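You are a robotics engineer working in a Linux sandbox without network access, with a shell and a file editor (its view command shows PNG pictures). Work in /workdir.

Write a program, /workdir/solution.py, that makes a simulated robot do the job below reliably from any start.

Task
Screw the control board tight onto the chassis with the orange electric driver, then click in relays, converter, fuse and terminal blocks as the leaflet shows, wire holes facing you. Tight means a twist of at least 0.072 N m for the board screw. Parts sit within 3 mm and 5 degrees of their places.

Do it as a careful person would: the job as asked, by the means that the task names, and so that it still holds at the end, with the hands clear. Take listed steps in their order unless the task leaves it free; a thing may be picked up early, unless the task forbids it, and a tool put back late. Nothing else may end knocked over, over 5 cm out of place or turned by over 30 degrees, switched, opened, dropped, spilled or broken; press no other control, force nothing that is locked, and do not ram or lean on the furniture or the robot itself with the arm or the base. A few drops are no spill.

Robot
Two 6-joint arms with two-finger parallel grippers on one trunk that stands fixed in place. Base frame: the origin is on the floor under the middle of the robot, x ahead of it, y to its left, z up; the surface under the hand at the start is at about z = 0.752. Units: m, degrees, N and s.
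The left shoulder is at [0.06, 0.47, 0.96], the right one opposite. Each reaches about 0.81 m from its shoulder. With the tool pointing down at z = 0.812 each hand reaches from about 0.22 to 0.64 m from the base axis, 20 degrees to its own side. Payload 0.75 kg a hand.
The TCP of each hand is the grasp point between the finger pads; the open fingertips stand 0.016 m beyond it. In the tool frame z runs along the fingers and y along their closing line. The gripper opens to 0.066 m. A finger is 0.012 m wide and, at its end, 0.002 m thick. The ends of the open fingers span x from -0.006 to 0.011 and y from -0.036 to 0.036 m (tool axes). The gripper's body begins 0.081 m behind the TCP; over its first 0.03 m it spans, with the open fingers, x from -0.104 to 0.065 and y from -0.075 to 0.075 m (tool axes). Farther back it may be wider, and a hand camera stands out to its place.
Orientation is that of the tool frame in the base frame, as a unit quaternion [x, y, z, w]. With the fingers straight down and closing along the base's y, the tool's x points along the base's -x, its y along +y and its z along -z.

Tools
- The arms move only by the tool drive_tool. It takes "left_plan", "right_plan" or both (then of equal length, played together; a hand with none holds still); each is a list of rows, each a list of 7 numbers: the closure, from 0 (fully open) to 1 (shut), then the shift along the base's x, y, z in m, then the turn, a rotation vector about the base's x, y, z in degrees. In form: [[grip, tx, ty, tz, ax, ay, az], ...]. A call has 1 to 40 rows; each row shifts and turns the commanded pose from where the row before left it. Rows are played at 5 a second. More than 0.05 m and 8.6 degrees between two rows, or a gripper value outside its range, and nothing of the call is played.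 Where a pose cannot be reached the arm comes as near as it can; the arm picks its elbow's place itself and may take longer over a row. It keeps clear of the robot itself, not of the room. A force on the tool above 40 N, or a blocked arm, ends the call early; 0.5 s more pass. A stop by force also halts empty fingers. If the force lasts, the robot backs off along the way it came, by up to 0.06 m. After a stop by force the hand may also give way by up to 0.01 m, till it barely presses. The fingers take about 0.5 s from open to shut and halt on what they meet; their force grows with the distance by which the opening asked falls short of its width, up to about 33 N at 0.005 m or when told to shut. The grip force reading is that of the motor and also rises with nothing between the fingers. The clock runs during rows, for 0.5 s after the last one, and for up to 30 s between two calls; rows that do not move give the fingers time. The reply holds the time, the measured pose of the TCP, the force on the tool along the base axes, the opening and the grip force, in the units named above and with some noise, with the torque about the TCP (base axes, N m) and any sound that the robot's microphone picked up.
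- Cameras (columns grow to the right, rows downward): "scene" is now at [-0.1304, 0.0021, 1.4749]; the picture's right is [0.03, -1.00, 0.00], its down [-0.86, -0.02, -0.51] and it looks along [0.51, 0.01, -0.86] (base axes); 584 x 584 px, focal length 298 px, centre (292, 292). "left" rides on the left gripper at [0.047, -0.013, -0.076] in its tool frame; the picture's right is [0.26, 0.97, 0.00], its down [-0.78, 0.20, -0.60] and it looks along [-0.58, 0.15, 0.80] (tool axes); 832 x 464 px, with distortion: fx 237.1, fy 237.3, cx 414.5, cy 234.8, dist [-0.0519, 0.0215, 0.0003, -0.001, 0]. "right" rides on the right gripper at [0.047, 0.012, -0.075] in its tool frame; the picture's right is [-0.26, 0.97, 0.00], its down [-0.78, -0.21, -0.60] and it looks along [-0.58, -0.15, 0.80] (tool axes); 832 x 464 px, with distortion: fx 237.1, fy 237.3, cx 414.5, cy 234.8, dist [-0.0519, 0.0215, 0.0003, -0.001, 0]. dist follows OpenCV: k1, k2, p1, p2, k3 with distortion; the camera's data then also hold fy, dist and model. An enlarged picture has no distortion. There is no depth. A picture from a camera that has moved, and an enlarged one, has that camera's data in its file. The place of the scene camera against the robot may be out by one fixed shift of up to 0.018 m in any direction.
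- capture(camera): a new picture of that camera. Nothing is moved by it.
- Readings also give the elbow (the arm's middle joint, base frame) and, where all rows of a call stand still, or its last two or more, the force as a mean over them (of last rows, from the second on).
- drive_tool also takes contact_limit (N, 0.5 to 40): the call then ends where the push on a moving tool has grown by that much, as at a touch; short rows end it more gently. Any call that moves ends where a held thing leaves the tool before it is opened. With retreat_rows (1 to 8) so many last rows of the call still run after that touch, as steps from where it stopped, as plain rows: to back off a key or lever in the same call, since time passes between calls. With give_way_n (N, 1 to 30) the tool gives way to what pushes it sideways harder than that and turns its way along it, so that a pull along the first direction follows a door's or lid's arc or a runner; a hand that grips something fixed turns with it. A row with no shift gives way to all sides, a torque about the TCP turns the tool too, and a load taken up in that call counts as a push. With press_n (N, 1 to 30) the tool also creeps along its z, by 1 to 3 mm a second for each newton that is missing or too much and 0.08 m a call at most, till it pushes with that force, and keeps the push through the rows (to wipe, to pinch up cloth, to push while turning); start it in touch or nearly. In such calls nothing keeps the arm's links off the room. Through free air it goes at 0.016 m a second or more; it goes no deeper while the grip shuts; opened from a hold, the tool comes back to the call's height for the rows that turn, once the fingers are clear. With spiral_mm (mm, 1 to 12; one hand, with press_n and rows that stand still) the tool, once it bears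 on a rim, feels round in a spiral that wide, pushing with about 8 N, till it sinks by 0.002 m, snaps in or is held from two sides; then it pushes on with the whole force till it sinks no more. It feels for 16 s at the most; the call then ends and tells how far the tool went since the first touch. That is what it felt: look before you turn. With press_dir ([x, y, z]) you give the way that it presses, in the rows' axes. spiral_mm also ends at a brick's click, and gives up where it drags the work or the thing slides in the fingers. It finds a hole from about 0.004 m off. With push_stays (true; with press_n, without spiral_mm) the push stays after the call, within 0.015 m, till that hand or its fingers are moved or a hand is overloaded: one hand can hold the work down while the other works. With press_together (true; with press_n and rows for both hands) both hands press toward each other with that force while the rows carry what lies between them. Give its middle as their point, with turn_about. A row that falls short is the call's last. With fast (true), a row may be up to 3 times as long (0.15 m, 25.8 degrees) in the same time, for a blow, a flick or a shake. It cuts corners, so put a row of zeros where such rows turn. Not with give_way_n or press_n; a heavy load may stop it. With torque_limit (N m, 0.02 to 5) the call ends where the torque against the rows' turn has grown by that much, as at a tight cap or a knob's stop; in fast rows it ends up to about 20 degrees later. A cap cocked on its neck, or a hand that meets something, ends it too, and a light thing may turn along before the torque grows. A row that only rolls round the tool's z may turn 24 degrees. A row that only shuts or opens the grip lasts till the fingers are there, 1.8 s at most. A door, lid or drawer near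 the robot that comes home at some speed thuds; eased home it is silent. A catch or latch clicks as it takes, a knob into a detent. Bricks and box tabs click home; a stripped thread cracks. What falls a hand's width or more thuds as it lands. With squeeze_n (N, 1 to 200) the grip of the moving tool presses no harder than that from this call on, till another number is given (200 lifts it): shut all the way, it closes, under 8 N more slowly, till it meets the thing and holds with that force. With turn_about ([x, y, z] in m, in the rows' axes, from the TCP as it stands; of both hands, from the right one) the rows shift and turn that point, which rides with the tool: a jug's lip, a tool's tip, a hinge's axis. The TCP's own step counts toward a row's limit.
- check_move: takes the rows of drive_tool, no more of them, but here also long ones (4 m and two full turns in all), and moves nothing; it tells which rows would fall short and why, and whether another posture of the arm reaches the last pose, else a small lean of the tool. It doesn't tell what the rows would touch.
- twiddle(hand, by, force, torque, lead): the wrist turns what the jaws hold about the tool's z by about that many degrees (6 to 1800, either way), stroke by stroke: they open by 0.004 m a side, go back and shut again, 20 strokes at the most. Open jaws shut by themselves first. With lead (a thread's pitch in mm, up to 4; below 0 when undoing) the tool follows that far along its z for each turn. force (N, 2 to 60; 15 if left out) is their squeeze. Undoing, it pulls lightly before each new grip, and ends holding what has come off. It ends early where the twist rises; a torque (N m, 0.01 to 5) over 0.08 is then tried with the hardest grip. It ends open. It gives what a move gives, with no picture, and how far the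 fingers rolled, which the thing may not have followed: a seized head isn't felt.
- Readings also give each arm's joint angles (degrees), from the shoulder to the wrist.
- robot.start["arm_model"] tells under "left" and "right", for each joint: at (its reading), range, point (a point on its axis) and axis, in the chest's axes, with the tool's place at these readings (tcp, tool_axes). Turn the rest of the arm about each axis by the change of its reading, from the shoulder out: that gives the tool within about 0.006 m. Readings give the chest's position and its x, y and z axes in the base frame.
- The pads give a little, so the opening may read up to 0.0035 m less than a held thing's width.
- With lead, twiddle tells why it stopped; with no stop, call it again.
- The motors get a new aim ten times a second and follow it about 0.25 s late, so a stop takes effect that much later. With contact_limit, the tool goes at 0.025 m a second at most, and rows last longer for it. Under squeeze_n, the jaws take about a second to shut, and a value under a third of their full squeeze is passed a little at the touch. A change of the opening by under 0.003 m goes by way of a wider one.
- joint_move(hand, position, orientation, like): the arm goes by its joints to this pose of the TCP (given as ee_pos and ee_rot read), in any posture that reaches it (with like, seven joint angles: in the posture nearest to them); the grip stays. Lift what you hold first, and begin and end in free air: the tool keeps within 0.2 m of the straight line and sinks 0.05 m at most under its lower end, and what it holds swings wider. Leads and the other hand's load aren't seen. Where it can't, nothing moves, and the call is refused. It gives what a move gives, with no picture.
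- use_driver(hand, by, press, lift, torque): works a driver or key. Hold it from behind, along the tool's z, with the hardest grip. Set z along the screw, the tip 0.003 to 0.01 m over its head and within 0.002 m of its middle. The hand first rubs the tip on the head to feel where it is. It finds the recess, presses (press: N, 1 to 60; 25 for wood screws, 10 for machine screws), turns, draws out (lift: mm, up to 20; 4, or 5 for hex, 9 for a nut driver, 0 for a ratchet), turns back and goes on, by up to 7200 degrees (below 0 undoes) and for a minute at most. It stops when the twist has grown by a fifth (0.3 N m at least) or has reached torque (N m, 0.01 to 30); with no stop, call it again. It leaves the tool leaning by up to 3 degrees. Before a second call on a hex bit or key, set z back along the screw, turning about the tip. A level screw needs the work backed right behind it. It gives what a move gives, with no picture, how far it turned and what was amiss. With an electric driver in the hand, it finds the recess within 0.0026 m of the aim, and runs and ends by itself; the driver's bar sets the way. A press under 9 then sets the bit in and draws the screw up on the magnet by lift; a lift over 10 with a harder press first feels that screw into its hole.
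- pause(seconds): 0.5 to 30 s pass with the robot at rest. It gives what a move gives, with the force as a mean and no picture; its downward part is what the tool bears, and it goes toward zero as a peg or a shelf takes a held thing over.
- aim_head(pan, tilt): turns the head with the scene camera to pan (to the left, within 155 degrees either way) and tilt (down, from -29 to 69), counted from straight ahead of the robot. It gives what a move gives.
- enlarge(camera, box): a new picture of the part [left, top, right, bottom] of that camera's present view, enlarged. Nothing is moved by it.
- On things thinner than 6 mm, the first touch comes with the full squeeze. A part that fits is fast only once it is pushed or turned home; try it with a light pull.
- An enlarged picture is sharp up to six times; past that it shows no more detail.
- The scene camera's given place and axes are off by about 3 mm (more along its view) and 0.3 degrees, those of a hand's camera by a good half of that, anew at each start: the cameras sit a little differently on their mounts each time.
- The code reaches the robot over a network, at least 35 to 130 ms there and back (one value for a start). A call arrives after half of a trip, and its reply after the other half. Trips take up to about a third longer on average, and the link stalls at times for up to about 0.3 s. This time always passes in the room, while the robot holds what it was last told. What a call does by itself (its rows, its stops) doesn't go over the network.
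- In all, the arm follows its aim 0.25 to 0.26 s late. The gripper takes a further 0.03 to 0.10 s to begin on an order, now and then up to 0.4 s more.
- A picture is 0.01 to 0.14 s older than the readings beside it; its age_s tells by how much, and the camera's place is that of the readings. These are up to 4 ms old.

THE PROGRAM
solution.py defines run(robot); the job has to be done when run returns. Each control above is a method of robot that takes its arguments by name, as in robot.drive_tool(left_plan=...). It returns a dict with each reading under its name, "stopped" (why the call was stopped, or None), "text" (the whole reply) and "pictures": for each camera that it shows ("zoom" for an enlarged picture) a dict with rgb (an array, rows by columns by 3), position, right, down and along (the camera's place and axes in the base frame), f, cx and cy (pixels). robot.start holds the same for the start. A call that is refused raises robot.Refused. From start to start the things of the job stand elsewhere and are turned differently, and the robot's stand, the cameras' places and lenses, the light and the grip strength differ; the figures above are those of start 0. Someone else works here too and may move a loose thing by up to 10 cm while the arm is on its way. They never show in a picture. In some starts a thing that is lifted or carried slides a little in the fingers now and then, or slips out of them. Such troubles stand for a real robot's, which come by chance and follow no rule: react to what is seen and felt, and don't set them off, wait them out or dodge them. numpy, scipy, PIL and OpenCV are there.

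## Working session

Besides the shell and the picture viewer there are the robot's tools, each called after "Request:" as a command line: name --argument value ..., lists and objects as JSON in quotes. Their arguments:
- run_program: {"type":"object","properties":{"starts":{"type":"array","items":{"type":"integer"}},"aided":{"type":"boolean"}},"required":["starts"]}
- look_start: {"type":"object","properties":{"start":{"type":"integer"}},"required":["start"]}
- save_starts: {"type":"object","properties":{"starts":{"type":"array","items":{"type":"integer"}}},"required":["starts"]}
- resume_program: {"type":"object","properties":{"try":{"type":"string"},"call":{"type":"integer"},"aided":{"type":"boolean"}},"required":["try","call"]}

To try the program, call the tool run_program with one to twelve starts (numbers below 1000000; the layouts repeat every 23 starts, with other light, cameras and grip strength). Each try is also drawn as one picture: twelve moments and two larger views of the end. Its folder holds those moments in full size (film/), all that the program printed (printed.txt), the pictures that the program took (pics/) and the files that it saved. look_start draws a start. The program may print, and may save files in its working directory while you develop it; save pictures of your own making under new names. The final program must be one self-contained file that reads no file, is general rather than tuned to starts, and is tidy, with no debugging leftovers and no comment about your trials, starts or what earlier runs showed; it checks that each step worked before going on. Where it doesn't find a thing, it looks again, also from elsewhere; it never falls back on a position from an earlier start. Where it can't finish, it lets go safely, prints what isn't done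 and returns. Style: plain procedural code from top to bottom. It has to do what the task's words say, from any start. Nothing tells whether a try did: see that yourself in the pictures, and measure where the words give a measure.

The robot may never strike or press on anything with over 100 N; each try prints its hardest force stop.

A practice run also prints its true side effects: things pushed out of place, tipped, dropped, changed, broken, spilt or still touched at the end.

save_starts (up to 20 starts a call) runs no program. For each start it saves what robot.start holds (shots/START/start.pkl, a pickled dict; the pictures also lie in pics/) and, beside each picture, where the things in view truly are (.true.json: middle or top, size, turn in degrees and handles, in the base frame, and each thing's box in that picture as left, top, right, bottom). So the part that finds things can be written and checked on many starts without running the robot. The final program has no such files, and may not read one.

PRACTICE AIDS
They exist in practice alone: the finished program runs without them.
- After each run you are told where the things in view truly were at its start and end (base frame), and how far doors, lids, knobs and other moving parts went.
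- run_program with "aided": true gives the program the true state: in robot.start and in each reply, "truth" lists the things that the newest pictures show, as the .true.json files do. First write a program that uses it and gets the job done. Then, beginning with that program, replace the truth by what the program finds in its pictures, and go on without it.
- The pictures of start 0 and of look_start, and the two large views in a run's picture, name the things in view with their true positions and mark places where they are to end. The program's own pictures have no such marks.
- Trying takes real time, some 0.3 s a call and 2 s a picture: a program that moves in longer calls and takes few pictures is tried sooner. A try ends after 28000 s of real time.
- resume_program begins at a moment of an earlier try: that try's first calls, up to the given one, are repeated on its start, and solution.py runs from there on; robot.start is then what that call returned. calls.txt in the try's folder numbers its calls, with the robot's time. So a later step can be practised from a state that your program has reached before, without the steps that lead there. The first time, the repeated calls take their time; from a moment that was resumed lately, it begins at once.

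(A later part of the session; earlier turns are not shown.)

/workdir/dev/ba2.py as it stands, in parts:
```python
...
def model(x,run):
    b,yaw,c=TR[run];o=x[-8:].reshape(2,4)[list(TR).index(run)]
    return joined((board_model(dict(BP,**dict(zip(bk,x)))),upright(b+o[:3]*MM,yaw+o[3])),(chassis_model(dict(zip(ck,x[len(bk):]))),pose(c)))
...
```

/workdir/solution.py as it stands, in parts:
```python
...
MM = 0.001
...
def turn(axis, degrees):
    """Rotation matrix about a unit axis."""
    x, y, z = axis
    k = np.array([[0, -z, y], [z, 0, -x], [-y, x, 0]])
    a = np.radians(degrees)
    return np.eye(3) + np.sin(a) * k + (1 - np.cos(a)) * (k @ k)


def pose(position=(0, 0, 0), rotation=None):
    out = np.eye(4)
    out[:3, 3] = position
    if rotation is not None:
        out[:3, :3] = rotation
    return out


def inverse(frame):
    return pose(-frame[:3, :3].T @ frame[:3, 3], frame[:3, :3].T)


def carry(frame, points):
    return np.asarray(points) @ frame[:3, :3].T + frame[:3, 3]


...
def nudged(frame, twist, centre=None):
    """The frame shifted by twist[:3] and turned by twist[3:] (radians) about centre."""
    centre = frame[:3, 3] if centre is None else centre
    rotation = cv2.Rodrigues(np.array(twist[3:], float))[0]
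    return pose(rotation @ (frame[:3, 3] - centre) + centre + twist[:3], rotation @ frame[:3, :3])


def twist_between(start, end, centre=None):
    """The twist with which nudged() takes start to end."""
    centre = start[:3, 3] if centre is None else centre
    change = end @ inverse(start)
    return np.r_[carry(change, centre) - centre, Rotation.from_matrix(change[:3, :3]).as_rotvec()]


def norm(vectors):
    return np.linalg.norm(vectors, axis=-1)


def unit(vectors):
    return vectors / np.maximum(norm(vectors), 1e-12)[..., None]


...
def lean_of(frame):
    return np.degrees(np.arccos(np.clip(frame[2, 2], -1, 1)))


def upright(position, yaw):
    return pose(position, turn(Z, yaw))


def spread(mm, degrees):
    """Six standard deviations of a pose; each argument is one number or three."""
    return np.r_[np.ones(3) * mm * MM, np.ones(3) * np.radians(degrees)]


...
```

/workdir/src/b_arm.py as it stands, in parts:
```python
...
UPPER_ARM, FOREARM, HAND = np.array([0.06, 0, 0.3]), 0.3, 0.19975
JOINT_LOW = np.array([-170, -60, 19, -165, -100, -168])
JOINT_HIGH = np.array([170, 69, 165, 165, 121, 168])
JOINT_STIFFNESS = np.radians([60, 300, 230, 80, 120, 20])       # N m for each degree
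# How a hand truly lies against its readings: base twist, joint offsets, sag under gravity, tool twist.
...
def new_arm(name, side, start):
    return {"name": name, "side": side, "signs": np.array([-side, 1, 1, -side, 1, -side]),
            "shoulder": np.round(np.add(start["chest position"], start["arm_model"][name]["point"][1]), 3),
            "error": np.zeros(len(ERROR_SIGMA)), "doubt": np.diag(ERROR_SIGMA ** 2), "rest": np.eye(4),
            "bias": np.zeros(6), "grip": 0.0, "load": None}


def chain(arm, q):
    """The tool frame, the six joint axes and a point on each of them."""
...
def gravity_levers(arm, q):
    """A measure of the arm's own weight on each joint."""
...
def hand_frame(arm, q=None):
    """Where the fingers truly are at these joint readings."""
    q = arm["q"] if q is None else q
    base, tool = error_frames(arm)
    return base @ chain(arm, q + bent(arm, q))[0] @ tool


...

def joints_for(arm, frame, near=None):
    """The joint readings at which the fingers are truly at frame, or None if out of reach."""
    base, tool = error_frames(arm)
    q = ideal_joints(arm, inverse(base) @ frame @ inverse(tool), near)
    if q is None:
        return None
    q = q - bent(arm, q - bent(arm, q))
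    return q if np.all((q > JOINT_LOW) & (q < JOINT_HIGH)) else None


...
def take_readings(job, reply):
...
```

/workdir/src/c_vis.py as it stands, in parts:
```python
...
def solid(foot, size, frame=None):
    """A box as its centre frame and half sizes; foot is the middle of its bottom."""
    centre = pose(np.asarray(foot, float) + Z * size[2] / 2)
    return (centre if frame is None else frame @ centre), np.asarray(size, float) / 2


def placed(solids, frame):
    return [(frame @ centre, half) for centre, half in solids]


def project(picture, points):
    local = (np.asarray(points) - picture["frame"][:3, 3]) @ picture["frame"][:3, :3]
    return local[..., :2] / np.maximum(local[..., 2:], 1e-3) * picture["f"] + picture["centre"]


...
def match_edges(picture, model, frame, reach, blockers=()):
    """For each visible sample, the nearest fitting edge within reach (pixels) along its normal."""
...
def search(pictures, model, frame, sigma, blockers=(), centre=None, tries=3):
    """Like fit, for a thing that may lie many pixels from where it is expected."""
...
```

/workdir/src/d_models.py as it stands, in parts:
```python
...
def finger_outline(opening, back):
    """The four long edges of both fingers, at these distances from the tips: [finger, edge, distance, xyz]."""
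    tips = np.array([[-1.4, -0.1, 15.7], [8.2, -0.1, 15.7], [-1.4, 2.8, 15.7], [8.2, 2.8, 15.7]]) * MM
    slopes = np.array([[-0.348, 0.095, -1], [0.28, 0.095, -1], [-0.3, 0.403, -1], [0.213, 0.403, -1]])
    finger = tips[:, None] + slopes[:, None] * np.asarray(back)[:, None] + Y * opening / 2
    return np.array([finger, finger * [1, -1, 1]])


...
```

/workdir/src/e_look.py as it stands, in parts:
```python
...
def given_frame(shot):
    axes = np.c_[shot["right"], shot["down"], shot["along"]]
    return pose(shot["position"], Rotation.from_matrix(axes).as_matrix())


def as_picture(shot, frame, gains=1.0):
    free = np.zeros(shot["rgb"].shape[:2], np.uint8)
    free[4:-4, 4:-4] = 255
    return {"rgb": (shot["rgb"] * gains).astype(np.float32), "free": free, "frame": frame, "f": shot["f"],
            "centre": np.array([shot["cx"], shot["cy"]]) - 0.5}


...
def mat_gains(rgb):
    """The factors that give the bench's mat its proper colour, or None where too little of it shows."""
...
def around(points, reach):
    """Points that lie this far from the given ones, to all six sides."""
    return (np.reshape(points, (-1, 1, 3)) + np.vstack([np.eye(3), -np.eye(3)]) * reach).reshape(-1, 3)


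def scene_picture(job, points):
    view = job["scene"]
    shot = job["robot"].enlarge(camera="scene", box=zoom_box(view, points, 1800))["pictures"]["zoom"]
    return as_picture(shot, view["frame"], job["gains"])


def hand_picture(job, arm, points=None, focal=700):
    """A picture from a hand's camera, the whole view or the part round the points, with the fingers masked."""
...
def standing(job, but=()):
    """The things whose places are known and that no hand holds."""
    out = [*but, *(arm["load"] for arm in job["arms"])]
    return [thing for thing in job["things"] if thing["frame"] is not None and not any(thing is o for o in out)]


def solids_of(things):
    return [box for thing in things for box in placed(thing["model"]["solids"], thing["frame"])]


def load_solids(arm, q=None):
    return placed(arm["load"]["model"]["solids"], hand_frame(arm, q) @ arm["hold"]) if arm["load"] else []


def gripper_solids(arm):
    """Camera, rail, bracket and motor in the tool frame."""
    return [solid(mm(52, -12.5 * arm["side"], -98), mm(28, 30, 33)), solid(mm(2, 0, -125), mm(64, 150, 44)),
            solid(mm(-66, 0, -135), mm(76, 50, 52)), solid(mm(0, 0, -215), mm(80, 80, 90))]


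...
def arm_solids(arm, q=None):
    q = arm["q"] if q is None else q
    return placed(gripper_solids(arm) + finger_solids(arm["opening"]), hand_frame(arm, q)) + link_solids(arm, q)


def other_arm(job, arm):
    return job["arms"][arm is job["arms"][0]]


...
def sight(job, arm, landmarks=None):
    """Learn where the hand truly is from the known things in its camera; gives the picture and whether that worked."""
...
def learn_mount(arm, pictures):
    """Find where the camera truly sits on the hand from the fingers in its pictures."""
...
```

```bash
cd /workdir && python3 - <<'E'
s=open('src/b_arm.py').read()
a=s.index("def lag")
open('src/b_arm.py','w').write(s[:a].rstrip()+"\n")
s=open('src/b_arm.py').read().replace('"bias": np.zeros(6), "grip": 0.0, "load": None}','"bias": np.zeros((2, 6)), "aim": None, "in step": False, "grip": 0.0, "load": None, "gains": None}')
s=s.replace('''def joints_for(arm, frame, near=None):
    """The joint readings at which the fingers are truly at frame, or None if out of reach."""''','''def joints_for(arm, frame, near=None, spare=0):
    """The joint readings at which the fingers are truly at frame, or None if out of reach; spare (0 to 1) keeps
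    some of each joint's range in hand."""''')
s=s.replace('''    return q if np.all((q > JOINT_LOW) & (q < JOINT_HIGH)) else None''','''    return q if np.all(np.minimum(q - JOINT_LOW, JOINT_HIGH - q) > spare * JOINT_SPARE) else None''')
s=s.replace('''JOINT_STIFFNESS =''','''JOINT_SPARE = np.array([3, 2, 6, 5, 4, 5])
JOINT_STIFFNESS =''')
s=s.replace("JOINT_LOW = np.array([-170, -60, 19, -165, -100, -168])\nJOINT_HIGH = np.array([170, 69, 165, 165, 121, 168])","JOINT_LOW = np.array([-170, -60, 17, -170, -100, -172])\nJOINT_HIGH = np.array([170, 69, 165, 170, 123, 172])")
open('src/b_arm.py','w').write(s)
E
cat > src/f_move.py <<'E'


# ------------------------------------------------------------------ moving

class Trouble(Exception):
    """A step didn't work."""


def lag(arm, q, way):
    """How far the soft joints come to rest from their aim after turning that way (-1 to 1)."""
    load = gravity_levers(arm, q)
    sag = load * [0, 1.25, 0.9, 0.3, 0.3, 0] + arm["bias"][0]
    friction = [0.14, 0.2, 0.1, 0.1, 0.1, 0.12] + np.abs(load) * [0, 0.55, 0, 0, 0, 0] + arm["bias"][1]
    return sag - friction * way


def learn_lag(arm, wanted, way):
    miss = np.clip(arm["q"] - wanted, -1, 1) * np.abs(way)
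    arm["bias"] = np.clip(arm["bias"] + [0.2 * miss, -0.15 * miss * way], [[-1], [-0.1]], [[1], [0.6]])


def play(job, arm, aims, grips=None, **options):
    """Send joint aims to the arm as rows of drive_tool."""
    grips = [arm["grip"]] * len(aims) if grips is None else grips
    for first in range(0, len(aims), 40):
        rows = []
        for aim, grip in zip(aims[first:first + 40], grips[first:]):
            step = twist_between(chain(arm, arm["aim"])[0], chain(arm, aim)[0]).round(9)
            rows.append([float(grip), *step[:3].tolist(), *np.degrees(step[3:]).tolist()])
            arm["aim"], arm["grip"] = np.array(aim), grip
        reply = take_readings(job, job["robot"].drive_tool(**{arm["name"] + "_plan": rows}, **options))
        if reply["stopped"] or "press_n" in options:
            arm["aim"], arm["in step"] = arm["q"] - lag(arm, arm["q"], 0), False
            break
    return reply


def paced(arm, aims, speed):
    """Rows that lead smoothly from the first of these aims through the others; speed is in m/s."""
    fine = [aims[0]]
    for a, b in zip(aims, aims[1:]):
        fine.extend(np.linspace(a, b, int(np.abs(b - a).max() / 3) + 2)[1:])
    frames = [chain(arm, q)[0] for q in fine]
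    steps = np.array([twist_between(a, b) for a, b in zip(frames, frames[1:])])
    effort = np.max([norm(steps[:, :3]), 0.3 * norm(steps[:, 3:]), 0.02 * speed * np.abs(np.diff(fine, axis=0)).max(1)], 0)
    clock = np.r_[0, np.cumsum(effort + 1e-9)]
    count = int(clock[-1] / (0.2 * speed)) + 1
    pace = np.r_[0.5, np.ones(count - 1), 0.5] if clock[-1] > 0.02 else np.ones(count)
    times = np.cumsum(pace) / pace.sum() * clock[-1]
    return list(np.array([np.interp(times, clock, column) for column in np.transpose(fine)]).T)


def get_in_step(job, arm):
    """Tell the arm to be where it is, so that its aim is known exactly."""
    aim = np.clip(arm["q"] - lag(arm, arm["q"], 0), JOINT_LOW, JOINT_HIGH)
    tool = chain(arm, aim)[0]
    try:
        take_readings(job, job["robot"].joint_move(
            hand=arm["name"], position=tool[:3, 3].tolist(), like=np.insert(aim * arm["signs"], 2, 0).tolist(),
            orientation=Rotation.from_matrix(tool[:3, :3]).as_quat().tolist()))
        arm["aim"], arm["in step"] = aim, True
    except job["robot"].Refused as refusal:
        print("The", arm["name"], "arm goes on from its reading:", refusal)


def line_joints(arm, q, goal, spare=0):
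    """Postures along the straight way to the goal frame, or None."""
    start, route = hand_frame(arm, q), [q]
    twist = twist_between(start, goal)
    count = int(max(norm(twist[:3]) / 0.012, norm(twist[3:]) / 0.05)) + 1
    for share in np.arange(1, count + 1) / count:
        q = joints_for(arm, nudged(start, twist * share), q, spare)
        if q is None or np.abs(q - route[-1]).max() > 25:
            return None
        route.append(q)
    return route


def glide(job, arm, goal, speed=0.05, learn=True, **options):
    """Move the hand along a straight line."""
    route = line_joints(arm, arm["q"], goal)
    if route is None:
        raise Trouble("the " + arm["name"] + " hand doesn't reach")
    ways = np.tanh(np.diff(route, axis=0) / 0.05)
    aims = [q - lag(arm, q, way) for q, way in zip(route, [ways[0], *ways])]
    rows = paced(arm, [arm["aim"], aims[0]], 0.15) + paced(arm, aims, speed)
    reply = play(job, arm, rows + rows[-1:], **options)
    if learn and arm["in step"]:
        learn_lag(arm, route[-1], ways[-1])
    note("glide miss", twist_between(goal, hand_frame(arm)) / spread(1, 1), arm["force"])  # DEV
    return reply


def set_opening(job, arm, width, **options):
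    return play(job, arm, [arm["aim"]], [float(np.clip(1 - width / 0.066, 0, 1))], **options)


def skin(solids, step):
    """Points all over the solids."""
    points = [np.zeros((0, 3))]
    for centre, half in solids:
        grid = np.stack(np.meshgrid(*(np.linspace(-1, 1, int(2 * h / step) + 2) for h in half)), -1).reshape(-1, 3)
        points.append(carry(centre, grid[np.abs(grid).max(1) == 1] * half))
    return np.vstack(points)


def packed(solids):
    return np.array([centre for centre, _ in solids]), np.array([half for _, half in solids])


def distances(points, obstacles):
    """From each of the packed solids to each point; below zero inside."""
    centres, halves = obstacles
    beyond = np.abs((points - centres[:, None, :3, 3]) @ centres[:, :3, :3]) - halves[:, None]
    return norm(np.maximum(beyond, 0)) + np.minimum(beyond.max(-1), 0)


def gap(points, obstacles):
    """The least distance between points and packed solids, up to 4 cm."""
    middle = points.mean(0, keepdims=True)
    near = distances(middle, obstacles)[:, 0] < norm(points - middle).max() + 0.04
    return distances(points, (obstacles[0][near], obstacles[1][near])).min(initial=0.04)


def hand_shape(arm, opening, load=()):
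    """Groups of points in the tool frame, each with the room that it needs beyond the fingers'."""
    fingers = finger_outline(opening, mm(0, 4, 9, 15, 22, 30, 40, 52, 70))
    fingers = np.concatenate([fingers, (fingers[:, ::2] + fingers[:, 1::2]) / 2], 1).reshape(-1, 3)
    shape = [(fingers, 0), (skin(gripper_solids(arm), 0.035), 4 * MM)]
    return shape + [(skin(load, 0.025), 0)] if load else shape


def present_shape(arm):
    return hand_shape(arm, arm["opening"], placed(arm["load"]["model"]["solids"], arm["hold"]) if arm["load"] else ())


def clearance(arm, q, shape, obstacles):
    hand, joints = hand_frame(arm, q), chain(arm, q)[2]
    forearm = gap(np.linspace(joints[2], joints[3], 10), (obstacles[0], obstacles[1] + 0.05))
    return min(forearm, *(gap(carry(hand, points), obstacles) - room for points, room in shape))


def obstacles_for(job, arm=None, but=()):
    """The things on the bench, packed; for an arm, the other arm and its load as well."""
    solids = solids_of(standing(job, but))
    if arm:
        other = other_arm(job, arm)
        solids += arm_solids(other) + ([] if any(other["load"] is thing for thing in but) else load_solids(other))
    return packed(solids)


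def raised(arm, q, height, fold=0):
    """The posture with the hand about that much higher and, by fold degrees of the elbow, nearer."""
    angle = np.degrees(height / max(norm(chain(arm, q)[2][3, :2] - arm["shoulder"][:2]), 0.3))
    fold = np.clip(135 - q[2], 0, fold)
    wrist = (angle - fold / 2) * np.cos(np.radians(q[3]))
    return np.clip(q + [0, -angle - fold / 2, fold, 0, wrist, 0], JOINT_LOW, JOINT_HIGH)


def route_room(arm, route, shape, obstacles, enough):
    """By how much a route keeps more room than it should; gives up below enough."""
    postures = np.array(route[:1] + paced(arm, route, 0.1))
    points = np.array([chain(arm, q)[0][:3, 3] for q in postures])
    gone = np.r_[0, np.cumsum(norm(np.diff(points, axis=0)))]
    first, last = (clearance(arm, q, shape, obstacles) for q in (route[0], route[-1]))
    wanted = np.minimum(0.022, np.minimum(first + 0.12 * gone, last + 0.12 * (gone[-1] - gone)) - 3 * MM)
    room = 1.0
    for i in np.argsort(np.arange(len(postures)) * 0.618 % 1):
        room = min(room, clearance(arm, postures[i], shape, obstacles) - wanted[i])
        if room < enough:
            break
    return room


def find_route(job, arm, goal):
    shape, obstacles, start = present_shape(arm), obstacles_for(job, arm), arm["q"]
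    heights = [hand_frame(arm, q)[2, 3] for q in (start, goal)]
    best, best_room = None, -0.008
    for extra, fold in [(None, 0), (0.01, 0), (0.04, 0), (0.08, 0), (0.03, 40), (0.14, 0), (0.08, 70), (0.22, 0),
                        (0.2, 50), (0.3, 20)]:
        route = [start, goal] if extra is None else [
            start, *(raised(arm, q, max(heights) + extra - z, fold) for q, z in zip((start, goal), heights)), goal]
        room = route_room(arm, route, shape, obstacles, best_room)
        if room > best_room:
            best, best_room = route, room
        if room > 0:
            break
    return best


def travel(job, arm, goal, speed=0.2):
    """Move through free air to a posture; the other arm makes way if it has to."""
    if not arm["in step"]:
        get_in_step(job, arm)
    other = other_arm(job, arm)
    crowded = clearance(arm, goal, present_shape(arm), packed(arm_solids(other))) < 0.025 and not other["load"]
    route = None if crowded else find_route(job, arm, goal)
    if route is None and not other["load"] and not is_parked(other) and goal is not arm["park"]:
        park(job, other)
        route = find_route(job, arm, goal)
    if route is None:
        raise Trouble("there is no free way for the " + arm["name"] + " arm")
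    way = np.tanh((route[-1] - route[-2]) / 0.05)
    aims = [arm["aim"]] + [q - lag(arm, q, 0) for q in route[1:-1]] + [goal - lag(arm, goal, way)]
    rows = paced(arm, aims, speed)
    if play(job, arm, rows + rows[-1:])["stopped"]:
        raise Trouble("the " + arm["name"] + " arm was stopped on its way")


def is_parked(arm):
    return np.abs(arm["q"] - arm["park"]).max() < 5


def park(job, arm):
    if not is_parked(arm):
        travel(job, arm, arm["park"])


def pointing(arm, point, tilt=0, spin=0):
    """A tool frame at the point: fingers down, tilted away from the shoulder, camera on the shoulder's side."""
    out = point - arm["shoulder"]
    return pose(point, turn(Z, np.degrees(np.arctan2(out[1], out[0])) + spin) @ turn(Y, 180 - tilt))


def viewpoint(job, arm, point, reach, slopes, spins=(0, 25, -25, 50, -50), avoid=()):
    """A posture in which the camera sees the point between the open fingers, looking down by one of the slopes."""
    shape, obstacles = present_shape(arm), obstacles_for(job, arm)
    eye = arm["mount"][:3, 3]
    for slope in slopes:
        for spin in spins:
            for distance in (reach, 1.3 * reach):
                frame = pointing(arm, point, 66 - slope, spin) @ pose(-eye - unit(Z * 0.03 - eye) * distance)
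                q = joints_for(arm, frame, spare=1)
                if q is not None and clearance(arm, q, shape, obstacles) > 0.028:
                    if not avoid or clearance(arm, q, shape, packed(avoid)) > 0.028:
                        return q
    return None
E
cat > src/z_run.py <<'E'


# ------------------------------------------------------------------ the job

def new_job(robot):
    start = robot.start
    job = {"robot": robot, "arms": [new_arm("left", 1, start), new_arm("right", -1, start)], "gains": 1.0}
    take_readings(job, start)
    for arm in job["arms"]:
        shot = start["pictures"][arm["name"]]
        arm["view"] = as_picture(shot, given_frame(shot))
        arm["mount"] = arm["given mount"] = inverse(chain(arm, arm["q"])[0]) @ given_frame(shot)
        arm["aim"] = arm["q"] - lag(arm, arm["q"], 0)
        arm["park"] = joints_for(arm, pointing(arm, arm["shoulder"] + [0.2, 0.14 * arm["side"], 0.13], 10))
    lowest = min(hand_frame(arm)[2, 3] for arm in job["arms"])
    unseen = {"solids": [solid(0 * Z, (3, 3, min(lowest - 0.05, 0.98)))]}
    job["things"] = [{"kind": "bench", "frame": np.eye(4), "model": unseen}]
    return job
E
cat > dev/hooks.py <<'E'

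import pickle, time, sys, os, glob
np.set_printoptions(precision=2, suppress=True, linewidth=220)
DEV = {'n': 0, 'k': 0, 'sk': True}
def note(*a):
    print('[%d]' % DEV['n'], *['%.3g' % x if isinstance(x, (float, np.floating)) else x for x in a])
def draw(pic, model, frame, im=None, sc=1, blockers=()):
    if im is None: im = cv2.resize(np.clip(pic['rgb'][:, :, ::-1], 0, 255).astype(np.uint8), None, fx=sc, fy=sc, interpolation=cv2.INTER_CUBIC)
    keep, found, n, w = match_edges(pic, model, frame, 3, blockers)
    uv = project(pic, carry(frame, model['edges'][keep, AT]))
    for a, b, c in zip(uv, found, w):
        ok = c > 0.3 and norm(a - b) < 1.3
        cv2.circle(im, tuple((((a + .5) * sc - .5) * 8).round().astype(int).tolist()), 7, (255, 0, 255) if ok else (0, 0, 255), -1, cv2.LINE_AA, 3)
    return im
def sketch(job, pic, model, frame, blockers=()):
    if DEV['sk']:
        DEV['k'] += 1
        cv2.imwrite('sk_%04d_%03d.jpg' % (DEV['n'], DEV['k']), draw(pic, model, frame, blockers=blockers), [cv2.IMWRITE_JPEG_QUALITY, 85])
class Rec:
    def __init__(s, robot):
        s.robot = robot; s.start = robot.start; s.Refused = robot.Refused; s.r = robot.start; s.f = open('log2.pkl', 'wb'); s.truth = list(robot.start.get('truth', []))
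    def __getattr__(s, name):
        def call(**k):
            t = time.time(); r = getattr(s.robot, name)(**k); DEV['n'] += 1
            if 'left_ee_pos' in r: s.r = r
            if r.get('truth'): s.truth = r['truth']
            pickle.dump((DEV['n'], name, k, {a: b for a, b in r.items() if a != 'pictures'}, time.time() - t), s.f); s.f.flush()
            extra = {a: b for a, b in r.items() if not a.startswith(('left', 'right', 'chest', 'head')) and 'times;' not in a and a not in ('t', 'text', 'pictures', 'truth', 'taken') and b is not None}
            if extra: print('   #', DEV['n'], name, extra)
            return r
        return call
def save(job, tag):
    pickle.dump(({k: v for k, v in job.items() if k != 'robot'}, DEV['n']), open('job_%04d_%s.pkl' % (DEV['n'], tag.replace(' ', '_')), 'wb'))
    note('saved', tag, 't=%.0f' % job['robot'].r['t'], 'cpu=%.0f' % time.process_time())
def load(robot, pattern):
    job, DEV['n'] = pickle.load(open(sorted(glob.glob('/workdir/runs/' + pattern))[-1], 'rb'))
    job['robot'] = robot
    for t in job['things']:
        if t['kind'] in MODELS: t['model'] = MODELS[t['kind']]
    return job
def begin(robot):
    sys.stdout = open('out.txt', 'w', buffering=1)
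    return Rec(robot)
def truth(robot, name, near=None, fresh=None):
    if fresh: robot.capture(camera=fresh)
    L = [t for t in robot.truth if name in t['name']] or [t for t in robot.start['truth'] if name in t['name']]
    if near is not None: L.sort(key=lambda t: norm(np.array(t['centre'])[:2] - near[:2]))
    return L[0] if L else None
E
cat > dev/e7.py <<'E'

def run(robot):
    robot=begin(robot);job=new_job(robot);L,R=job['arms']
    for a in job['arms']: park(job,a)
    robot.aim_head(pan=0,tilt=50)
    shot=robot.capture(camera='scene')['pictures']['scene'];job['gains']=mat_gains(shot['rgb']);job['scene']=as_picture(shot,given_frame(shot),job['gains'])
    c=np.array(truth(robot,'chassis')['centre']);c[2]=0.752
    pics=[scene_picture(job,around(c+Y*d,0.14)) for d in (-0.06,0.06)]
    r=search(pics,MODELS['chassis'],pose(c),spread(6,0.4));note(r['hits'],r['share'],twist_between(pose(c),r['frame'])/spread(1,1))
    fix=pose(c)@inverse(r['frame']);job['scene']['frame']=fix@job['scene']['frame']
    t=truth(robot,'control board');b=np.array(t['centre']);b[2]=0.7616
    pic=scene_picture(job,around(b,0.14));r=search([pic],MODELS['board'],upright(b,t['yaw']+90),spread(2,1));note(r['hits'],r['share'],r['frame'][:3,3]*1000,lean_of(r['frame']))
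    sketch(job,pic,MODELS['board'],r['frame'])
    d=np.array(truth(robot,'electric')['centre'])
    job['things']=[{'kind':'bench','frame':np.eye(4),'model':{'solids':[solid(0*Z,(3,3,0.74))]}},{'kind':'chassis','frame':pose(c),'model':MODELS['chassis']},{'kind':'board','frame':r['frame'],'model':MODELS['board']},
       {'kind':'holder','frame':pose(d*[1,1,0]+Z*.74),'model':{'solids':[solid(mm(0,-43,0),mm(70,190,85)),solid(mm(0,-86,0),mm(34,34,200))]}},
       {'kind':'driver','frame':pose(d*[1,1,0]+Z*.74),'model':{'solids':[solid(mm(0,0,85),mm(44,44,142))]}},
       {'kind':'leaflet','frame':pose(c+[0.34,0.04,0]),'model':{'solids':[solid(0*Z,(0.19,0.44,0.26))]}}]
    names={'blue relay':'blue relay','yellow relay':'yellow relay','white converter':'converter','red fuse carrier':'fuse'}
    for t in robot.start['truth']:
        k=names.get(t['name'],t['name'])
        if k in PARTS:
            f=upright([*t['centre'][:2],t['foot_top_z'][0]],t['yaw']+90);pic=scene_picture(job,around(f[:3,3],0.05))
            r=search([pic],MODELS[k],f,spread((2,2,0.01),(0.01,0.01,3)));note(k,r['hits'],r['share'],twist_between(f,r['frame'])/spread(1,1))
            job['things'].append({'kind':k,'frame':r['frame'],'model':MODELS[k]})
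    for a in (L,R):
        P=[]
        for slope,spin,reach in ((60,0,0.26),(45,45,0.22),(45,-45,0.22),(75,0,0.2)):
            q=viewpoint(job,a,c+Y*0.03*a['side'],reach,[slope,slope-15],[spin]);note(q)
            if q is None: continue
            travel(job,a,q)
            if not P: learn_mount(a,[dict(a['view'],whole=a['view']['free']*0),hand_picture(job,a),hand_picture(job,a,carry(hand_frame(a),around(Z*0.005,0.05)))])
            P.append(sight(job,a)[0])
        note(a['error'][:3]*1000,np.degrees(a['error'][3:16]))
        if a is L:
            for slope,spin in ((35,0),(30,45),(35,-45),(66,40)):
                q=viewpoint(job,a,b+Z*.02,0.17,[slope,slope+10],[spin]);note(q)
                if q is None: continue
                travel(job,a,q);sight(job,a);P.append(hand_picture(job,a,around(b+Z*.015,0.03),1400));P.append(hand_picture(job,a,around(b,0.075),1400))
            pickle.dump(P,open('boardviews.pkl','wb'))
            park(job,a)
    save(job,'calibrated')
    P=[]
    for target,size,views in ((truth(robot,'board screw',np.array([0.33,-0.24]))['centre'],0.012,((25,0,0.15),(60,0,0.15))),(truth(robot,'green term')['centre'],0.025,((30,40,0.16),(35,-70,0.16))),(d-Z*.02,0.1,((15,0,0.2),(25,-45,0.2),(20,35,0.22))),(c+mm(18,-100,15),0.02,((25,0,0.16),))):
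        for slope,spin,reach in views:
            q=viewpoint(job,R,np.array(target),reach,[slope,slope+10,slope+20],[spin,spin/2]);note(q)
            if q is None: continue
            travel(job,R,q);sight(job,R);P.append(hand_picture(job,R,around(target,size),1400))
    P.append(scene_picture(job,around(d+mm(0,-40,-40),0.13)))
    pickle.dump(P,open('closeups.pkl','wb'))
    park(job,R);save(job,'end')
E
cat > build.sh <<'E'
#!/bin/bash
# build.sh <dev script>: development build
cd /workdir && cat src/[a-z]_*.py dev/hooks.py "$@" > solution.py && python3 -c "import ast;ast.parse(open('solution.py').read())" && python3 -c "exec(open('solution.py').read())"
E
chmod +x build.sh && ./build.sh dev/e7.py
```

```text
(no output)
```

Request:
run_program --starts '[0]' --aided true

```text
start 0: the program ran to its end; ended at 103 s after 81 calls; force stops 0; side effects: none; picture: runs/012_start0/film.png
truly, at the start (base frame, m): control board middle [0.374, 0.239, 0.775], turned -86.0 degrees; board screw middle [0.487, -0.31, 0.75], turned 18.0 degrees; board screw middle [0.313, -0.168, 0.75], turned 0.0 degrees; board screw middle [0.329, -0.235, 0.75], turned 98.0 degrees; board screw middle [0.499, -0.431, 0.75], turned 150.0 degrees; blue relay middle [0.425, 0.432, 0.757], turned 49.0 degrees; yellow relay middle [0.588, 0.327, 0.761], turned -63.0 degrees; yellow relay middle [0.499, 0.501, 0.757], turned -95.0 degrees; blue relay middle [0.273, -0.005, 0.757], turned 63.0 degrees; white converter middle [0.594, 0.108, 0.749], turned 131.0 degrees; red fuse carrier middle [0.702, 0.248, 0.753], turned -32.0 degrees; grey terminal block middle [0.561, -0.081, 0.751], turned -171.0 degrees; green terminal block middle [0.376, -0.221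, 0.751], turned 4.0 degrees; orange terminal block middle [0.589, -0.192, 0.751], turned -65.0 degrees; control chassis middle [0.43, -0.05, 0.765], turned -90.0 degrees; electric cross screwdriver middle [0.574, -0.338, 0.899], turned -90.0 degrees
truly, at the end (base frame, m): control board middle [0.374, 0.239, 0.775], turned -86.0 degrees; board screw middle [0.487, -0.31, 0.75], turned 18.0 degrees; board screw middle [0.313, -0.168, 0.75], turned 0.0 degrees; board screw middle [0.329, -0.235, 0.75], turned 98.0 degrees; board screw middle [0.499, -0.431, 0.75], turned 150.0 degrees; blue relay middle [0.425, 0.432, 0.757], turned 49.0 degrees; yellow relay middle [0.588, 0.327, 0.761], turned -63.0 degrees; yellow relay middle [0.499, 0.501, 0.757], turned -95.0 degrees; blue relay middle [0.273, -0.005, 0.757], turned 63.0 degrees; white converter middle [0.594, 0.108, 0.749], turned 131.0 degrees; red fuse carrier middle [0.702, 0.248, 0.753], turned -32.0 degrees; grey terminal block middle [0.561, -0.081, 0.751], turned -171.0 degrees; green terminal block middle [0.376, -0.221, 0.751], turned 4.0 degrees; orange terminal block middle [0.589, -0.192, 0.751], turned -65.0 degrees; cross screwdriver middle [0.575, -0.424, 0.841], turned -90.0 degrees; terminal tray middle [0.415, -0.37, 0.744], turned -90.0 degrees
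truly, parts that move: way bar (green end pushed in: it drives in; red: o slides from -5 (shut) to 5 (open) mm: 5 at the start, 5 to 5 on the way, 5 at the end; electric cross screwdriver shaft turns from 0 (shut) to 360 (open) degrees: -0 at the start, -0 to -0 on the way, -0 at the end
```

```bash
cd /workdir && cat $(ls -d runs/* | tail -1)/out.txt | cut -c1-200
```

```text
[8] 433 0.708 [ 0.16 -6.67  4.76 -0.23 -0.11 -0.22]
[9] 475 0.845 [374.17 239.53 761.14] 0.0605
[10] blue relay 69 1 [ 0.15  0.78 -0.   -0.   -0.    0.18]
[11] yellow relay 59 0.855 [-0.06  0.79 -0.   -0.   -0.   -0.29]
[12] yellow relay 90 1 [-0.41  1.   -0.    0.   -0.   -0.38]
[13] blue relay 81 1 [-0.33 -0.26 -0.   -0.   -0.   -0.13]
[14] converter 80 1 [ 0.63  0.56 -0.   -0.   -0.   -0.02]
[15] fuse 72 0.986 [ 0.39 -0.1  -0.    0.   -0.    0.09]
[16] grey terminal block 42 0.778 [-0.53 -0.6  -0.   -0.   -0.   -0.36]
[17] green terminal block 72 0.935 [ 0.12 -0.4  -0.   -0.   -0.    0.08]
[18] orange terminal block 66 0.957 [-0.   -0.51 -0.   -0.   -0.    0.97]
[18] [-54.57  35.94  66.32   0.18  71.74  -1.67]
[21] mount left 143 0.96 [ 1.12  1.19  2.38 -0.04  0.05  0.06]
[22] sight left 284 0.789 True [ 0.41 -1.29 -1.54  0.73 -1.54 -1.41]
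[22] [-65.14  41.47  68.89  18.94  59.67 -67.15]
[24] sight left 466 0.744 True [-0.92  0.48 -0.89 -0.14 -0.15 -0.1 ]
[24] [-41.    38.17  75.   -22.52  57.21  65.98]
[26] sight left 135 0.877 True [ 0.58 -0.42  0.62  0.03 -0.02  0.02]
[26] [-53.32  46.35  57.17  -1.56  70.81  -1.42]
[28] sight left 361 0.841 True [ 0.17 -0.14 -0.01 -0.02 -0.02  0.04]
[28] [-1.69 -1.65 -0.4 ] [ 0.21 -0.3  -0.1  -0.22  0.03 -0.    1.22 -0.48  0.77  0.16  0.03 -0.02 -0.01]
[28] [-36.94   0.9  145.54   1.76   3.14  -4.71]
[30] sight left 533 0.851 True [ 0.64  1.24 -0.73 -0.01  0.21 -0.08]
[32] [ -61.85   12.56  131.85   58.97   39.82 -121.24]
[34] sight left 144 0.791 True [-0.53 -0.39  0.3  -0.05 -0.05  0.02]
[36] [-14.12   9.64 132.59 -53.84  37.32 109.03]
[38] sight left 490 0.736 True [-1.07 -0.55 -0.54  0.02 -0.13 -0.07]
[40] [-38.33  14.89 110.74  -1.75  54.83 -42.86]
[42] sight left 257 0.806 True [-0.76  0.49  0.19 -0.11  0.09 -0.  ]
[45] [48.5  21.21 91.19 -0.24 61.61  2.09]
[48] mount right 148 0.987 [ 1.83  0.3  -0.53 -0.05  0.04  0.13]
[49] sight right 280 0.793 True [-1.18  2.07 -0.09  0.18 -0.96  0.22]
[49] [ 32.43  25.54  97.54  24.64  49.2  -73.81]
[51] sight right 377 0.699 True [ 0.78 -1.3   0.07 -0.24 -0.08 -0.15]
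[51] [ 61.11  28.21  92.82 -23.19  51.22  73.53]
[53] sight right 304 0.74 True [-0.25  0.45 -0.18 -0.1  -0.16 -0.03]
[53] [46.96 47.01 54.48  0.78 88.29  0.41]
[55] sight right 382 0.756 True [ 0.22 -0.13 -0.18  0.02  0.08  0.01]
[55] [-3.1   1.17  0.5 ] [-0.13 -0.12  0.01  0.03  0.06 -0.04 -0.48 -0.91  0.03  0.12  0.1  -0.01 -0.  ]
[55] saved calibrated t=64 cpu=5
[55] [ 41.26  14.66 156.93   0.46 -31.74   0.24]
[57] sight right 76 0.563 True [ 0.1  -0.84 -0.01 -0.1   0.07 -0.  ]
[58] [ 41.21  13.1  127.09   0.79  34.58  -0.14]
[60] sight right 111 0.804 True [-0.32 -0.24 -0.17  0.01  0.03  0.01]
[61] [  15.98   18.58  133.95   76.9    33.47 -130.87]
[63] sight right 119 0.589 True [ 0.19 -0.04  0.03 -0.08 -0.06 -0.04]
[64] [ 65.84  23.76 110.14 -36.98  57.71 121.72]
[66] sight right 51 0.981 False [ 0. -0.  0.  0.  0.  0.]
[67] [ 15.77   0.66 134.77   9.32  -5.65  -7.76]
[69] sight right 22 0.759 False [-0. -0.  0. -0. -0. -0.]
[70] [ 37.72  17.49 100.14 -47.04  56.5   94.12]
[72] sight right 0 0 False [-0. -0.  0.  0.  0.  0.]
[73] [ -10.37    7.75  117.98   61.13   46.61 -101.08]
[75] sight right 145 0.687 True [-0.02 -0.82 -0.33  0.19  0.07  0.  ]
[76] [ 40.99  12.31 137.84   5.2  -10.41  -3.4 ]
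[78] sight right 193 0.615 True [ 0.35 -0.13  0.09 -0.05 -0.12 -0.12]
[81] saved end t=102 cpu=6
```

```bash
cd /workdir && cat > dev/env.py <<'E'
import glob,sys
sys.path.insert(0,'/workdir/dev')
for f in sorted(glob.glob('/workdir/src/[a-z]_*.py'))+['/workdir/dev/hooks.py']: exec(compile(open(f).read(),f,'exec'))
DEV['sk']=False
def bgr(p): return np.clip(p['rgb'][:,:,::-1],0,255).astype(np.uint8)
def show(name,ims,cols=1,sc=1):
    ims=[cv2.resize(i,None,fx=sc,fy=sc,interpolation=cv2.INTER_CUBIC if sc>1 else cv2.INTER_AREA) for i in ims]
    H=max(i.shape[0] for i in ims);W=max(i.shape[1] for i in ims)
    ims=[cv2.copyMakeBorder(i,0,H-i.shape[0],0,W-i.shape[1],0) for i in ims]
    while len(ims)%cols: ims.append(ims[0]*0)
    cv2.imwrite('/workdir/view/'+name+'.jpg',np.vstack([np.hstack(ims[i:i+cols]) for i in range(0,len(ims),cols)]),[cv2.IMWRITE_JPEG_QUALITY,88])
def pk(p): return pickle.load(open(sorted(glob.glob('/workdir/runs/'+p))[-1],'rb'))
def log(run):
    f=open(sorted(glob.glob('/workdir/runs/'+run+'/log2.pkl'))[-1],'rb');L=[]
    while True:
        try: L.append(pickle.load(f))
        except EOFError: return L
E
python3 - <<'E'
exec(open('/workdir/dev/env.py').read())
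P=pk('012*/closeups.pkl');show('a',[bgr(p) for p in P[:8]],2)
P=pk('012*/boardviews.pkl');show('b',[bgr(P[i]) for i in (4,6,8,11)],2)
E
```

```text
(no output)
```

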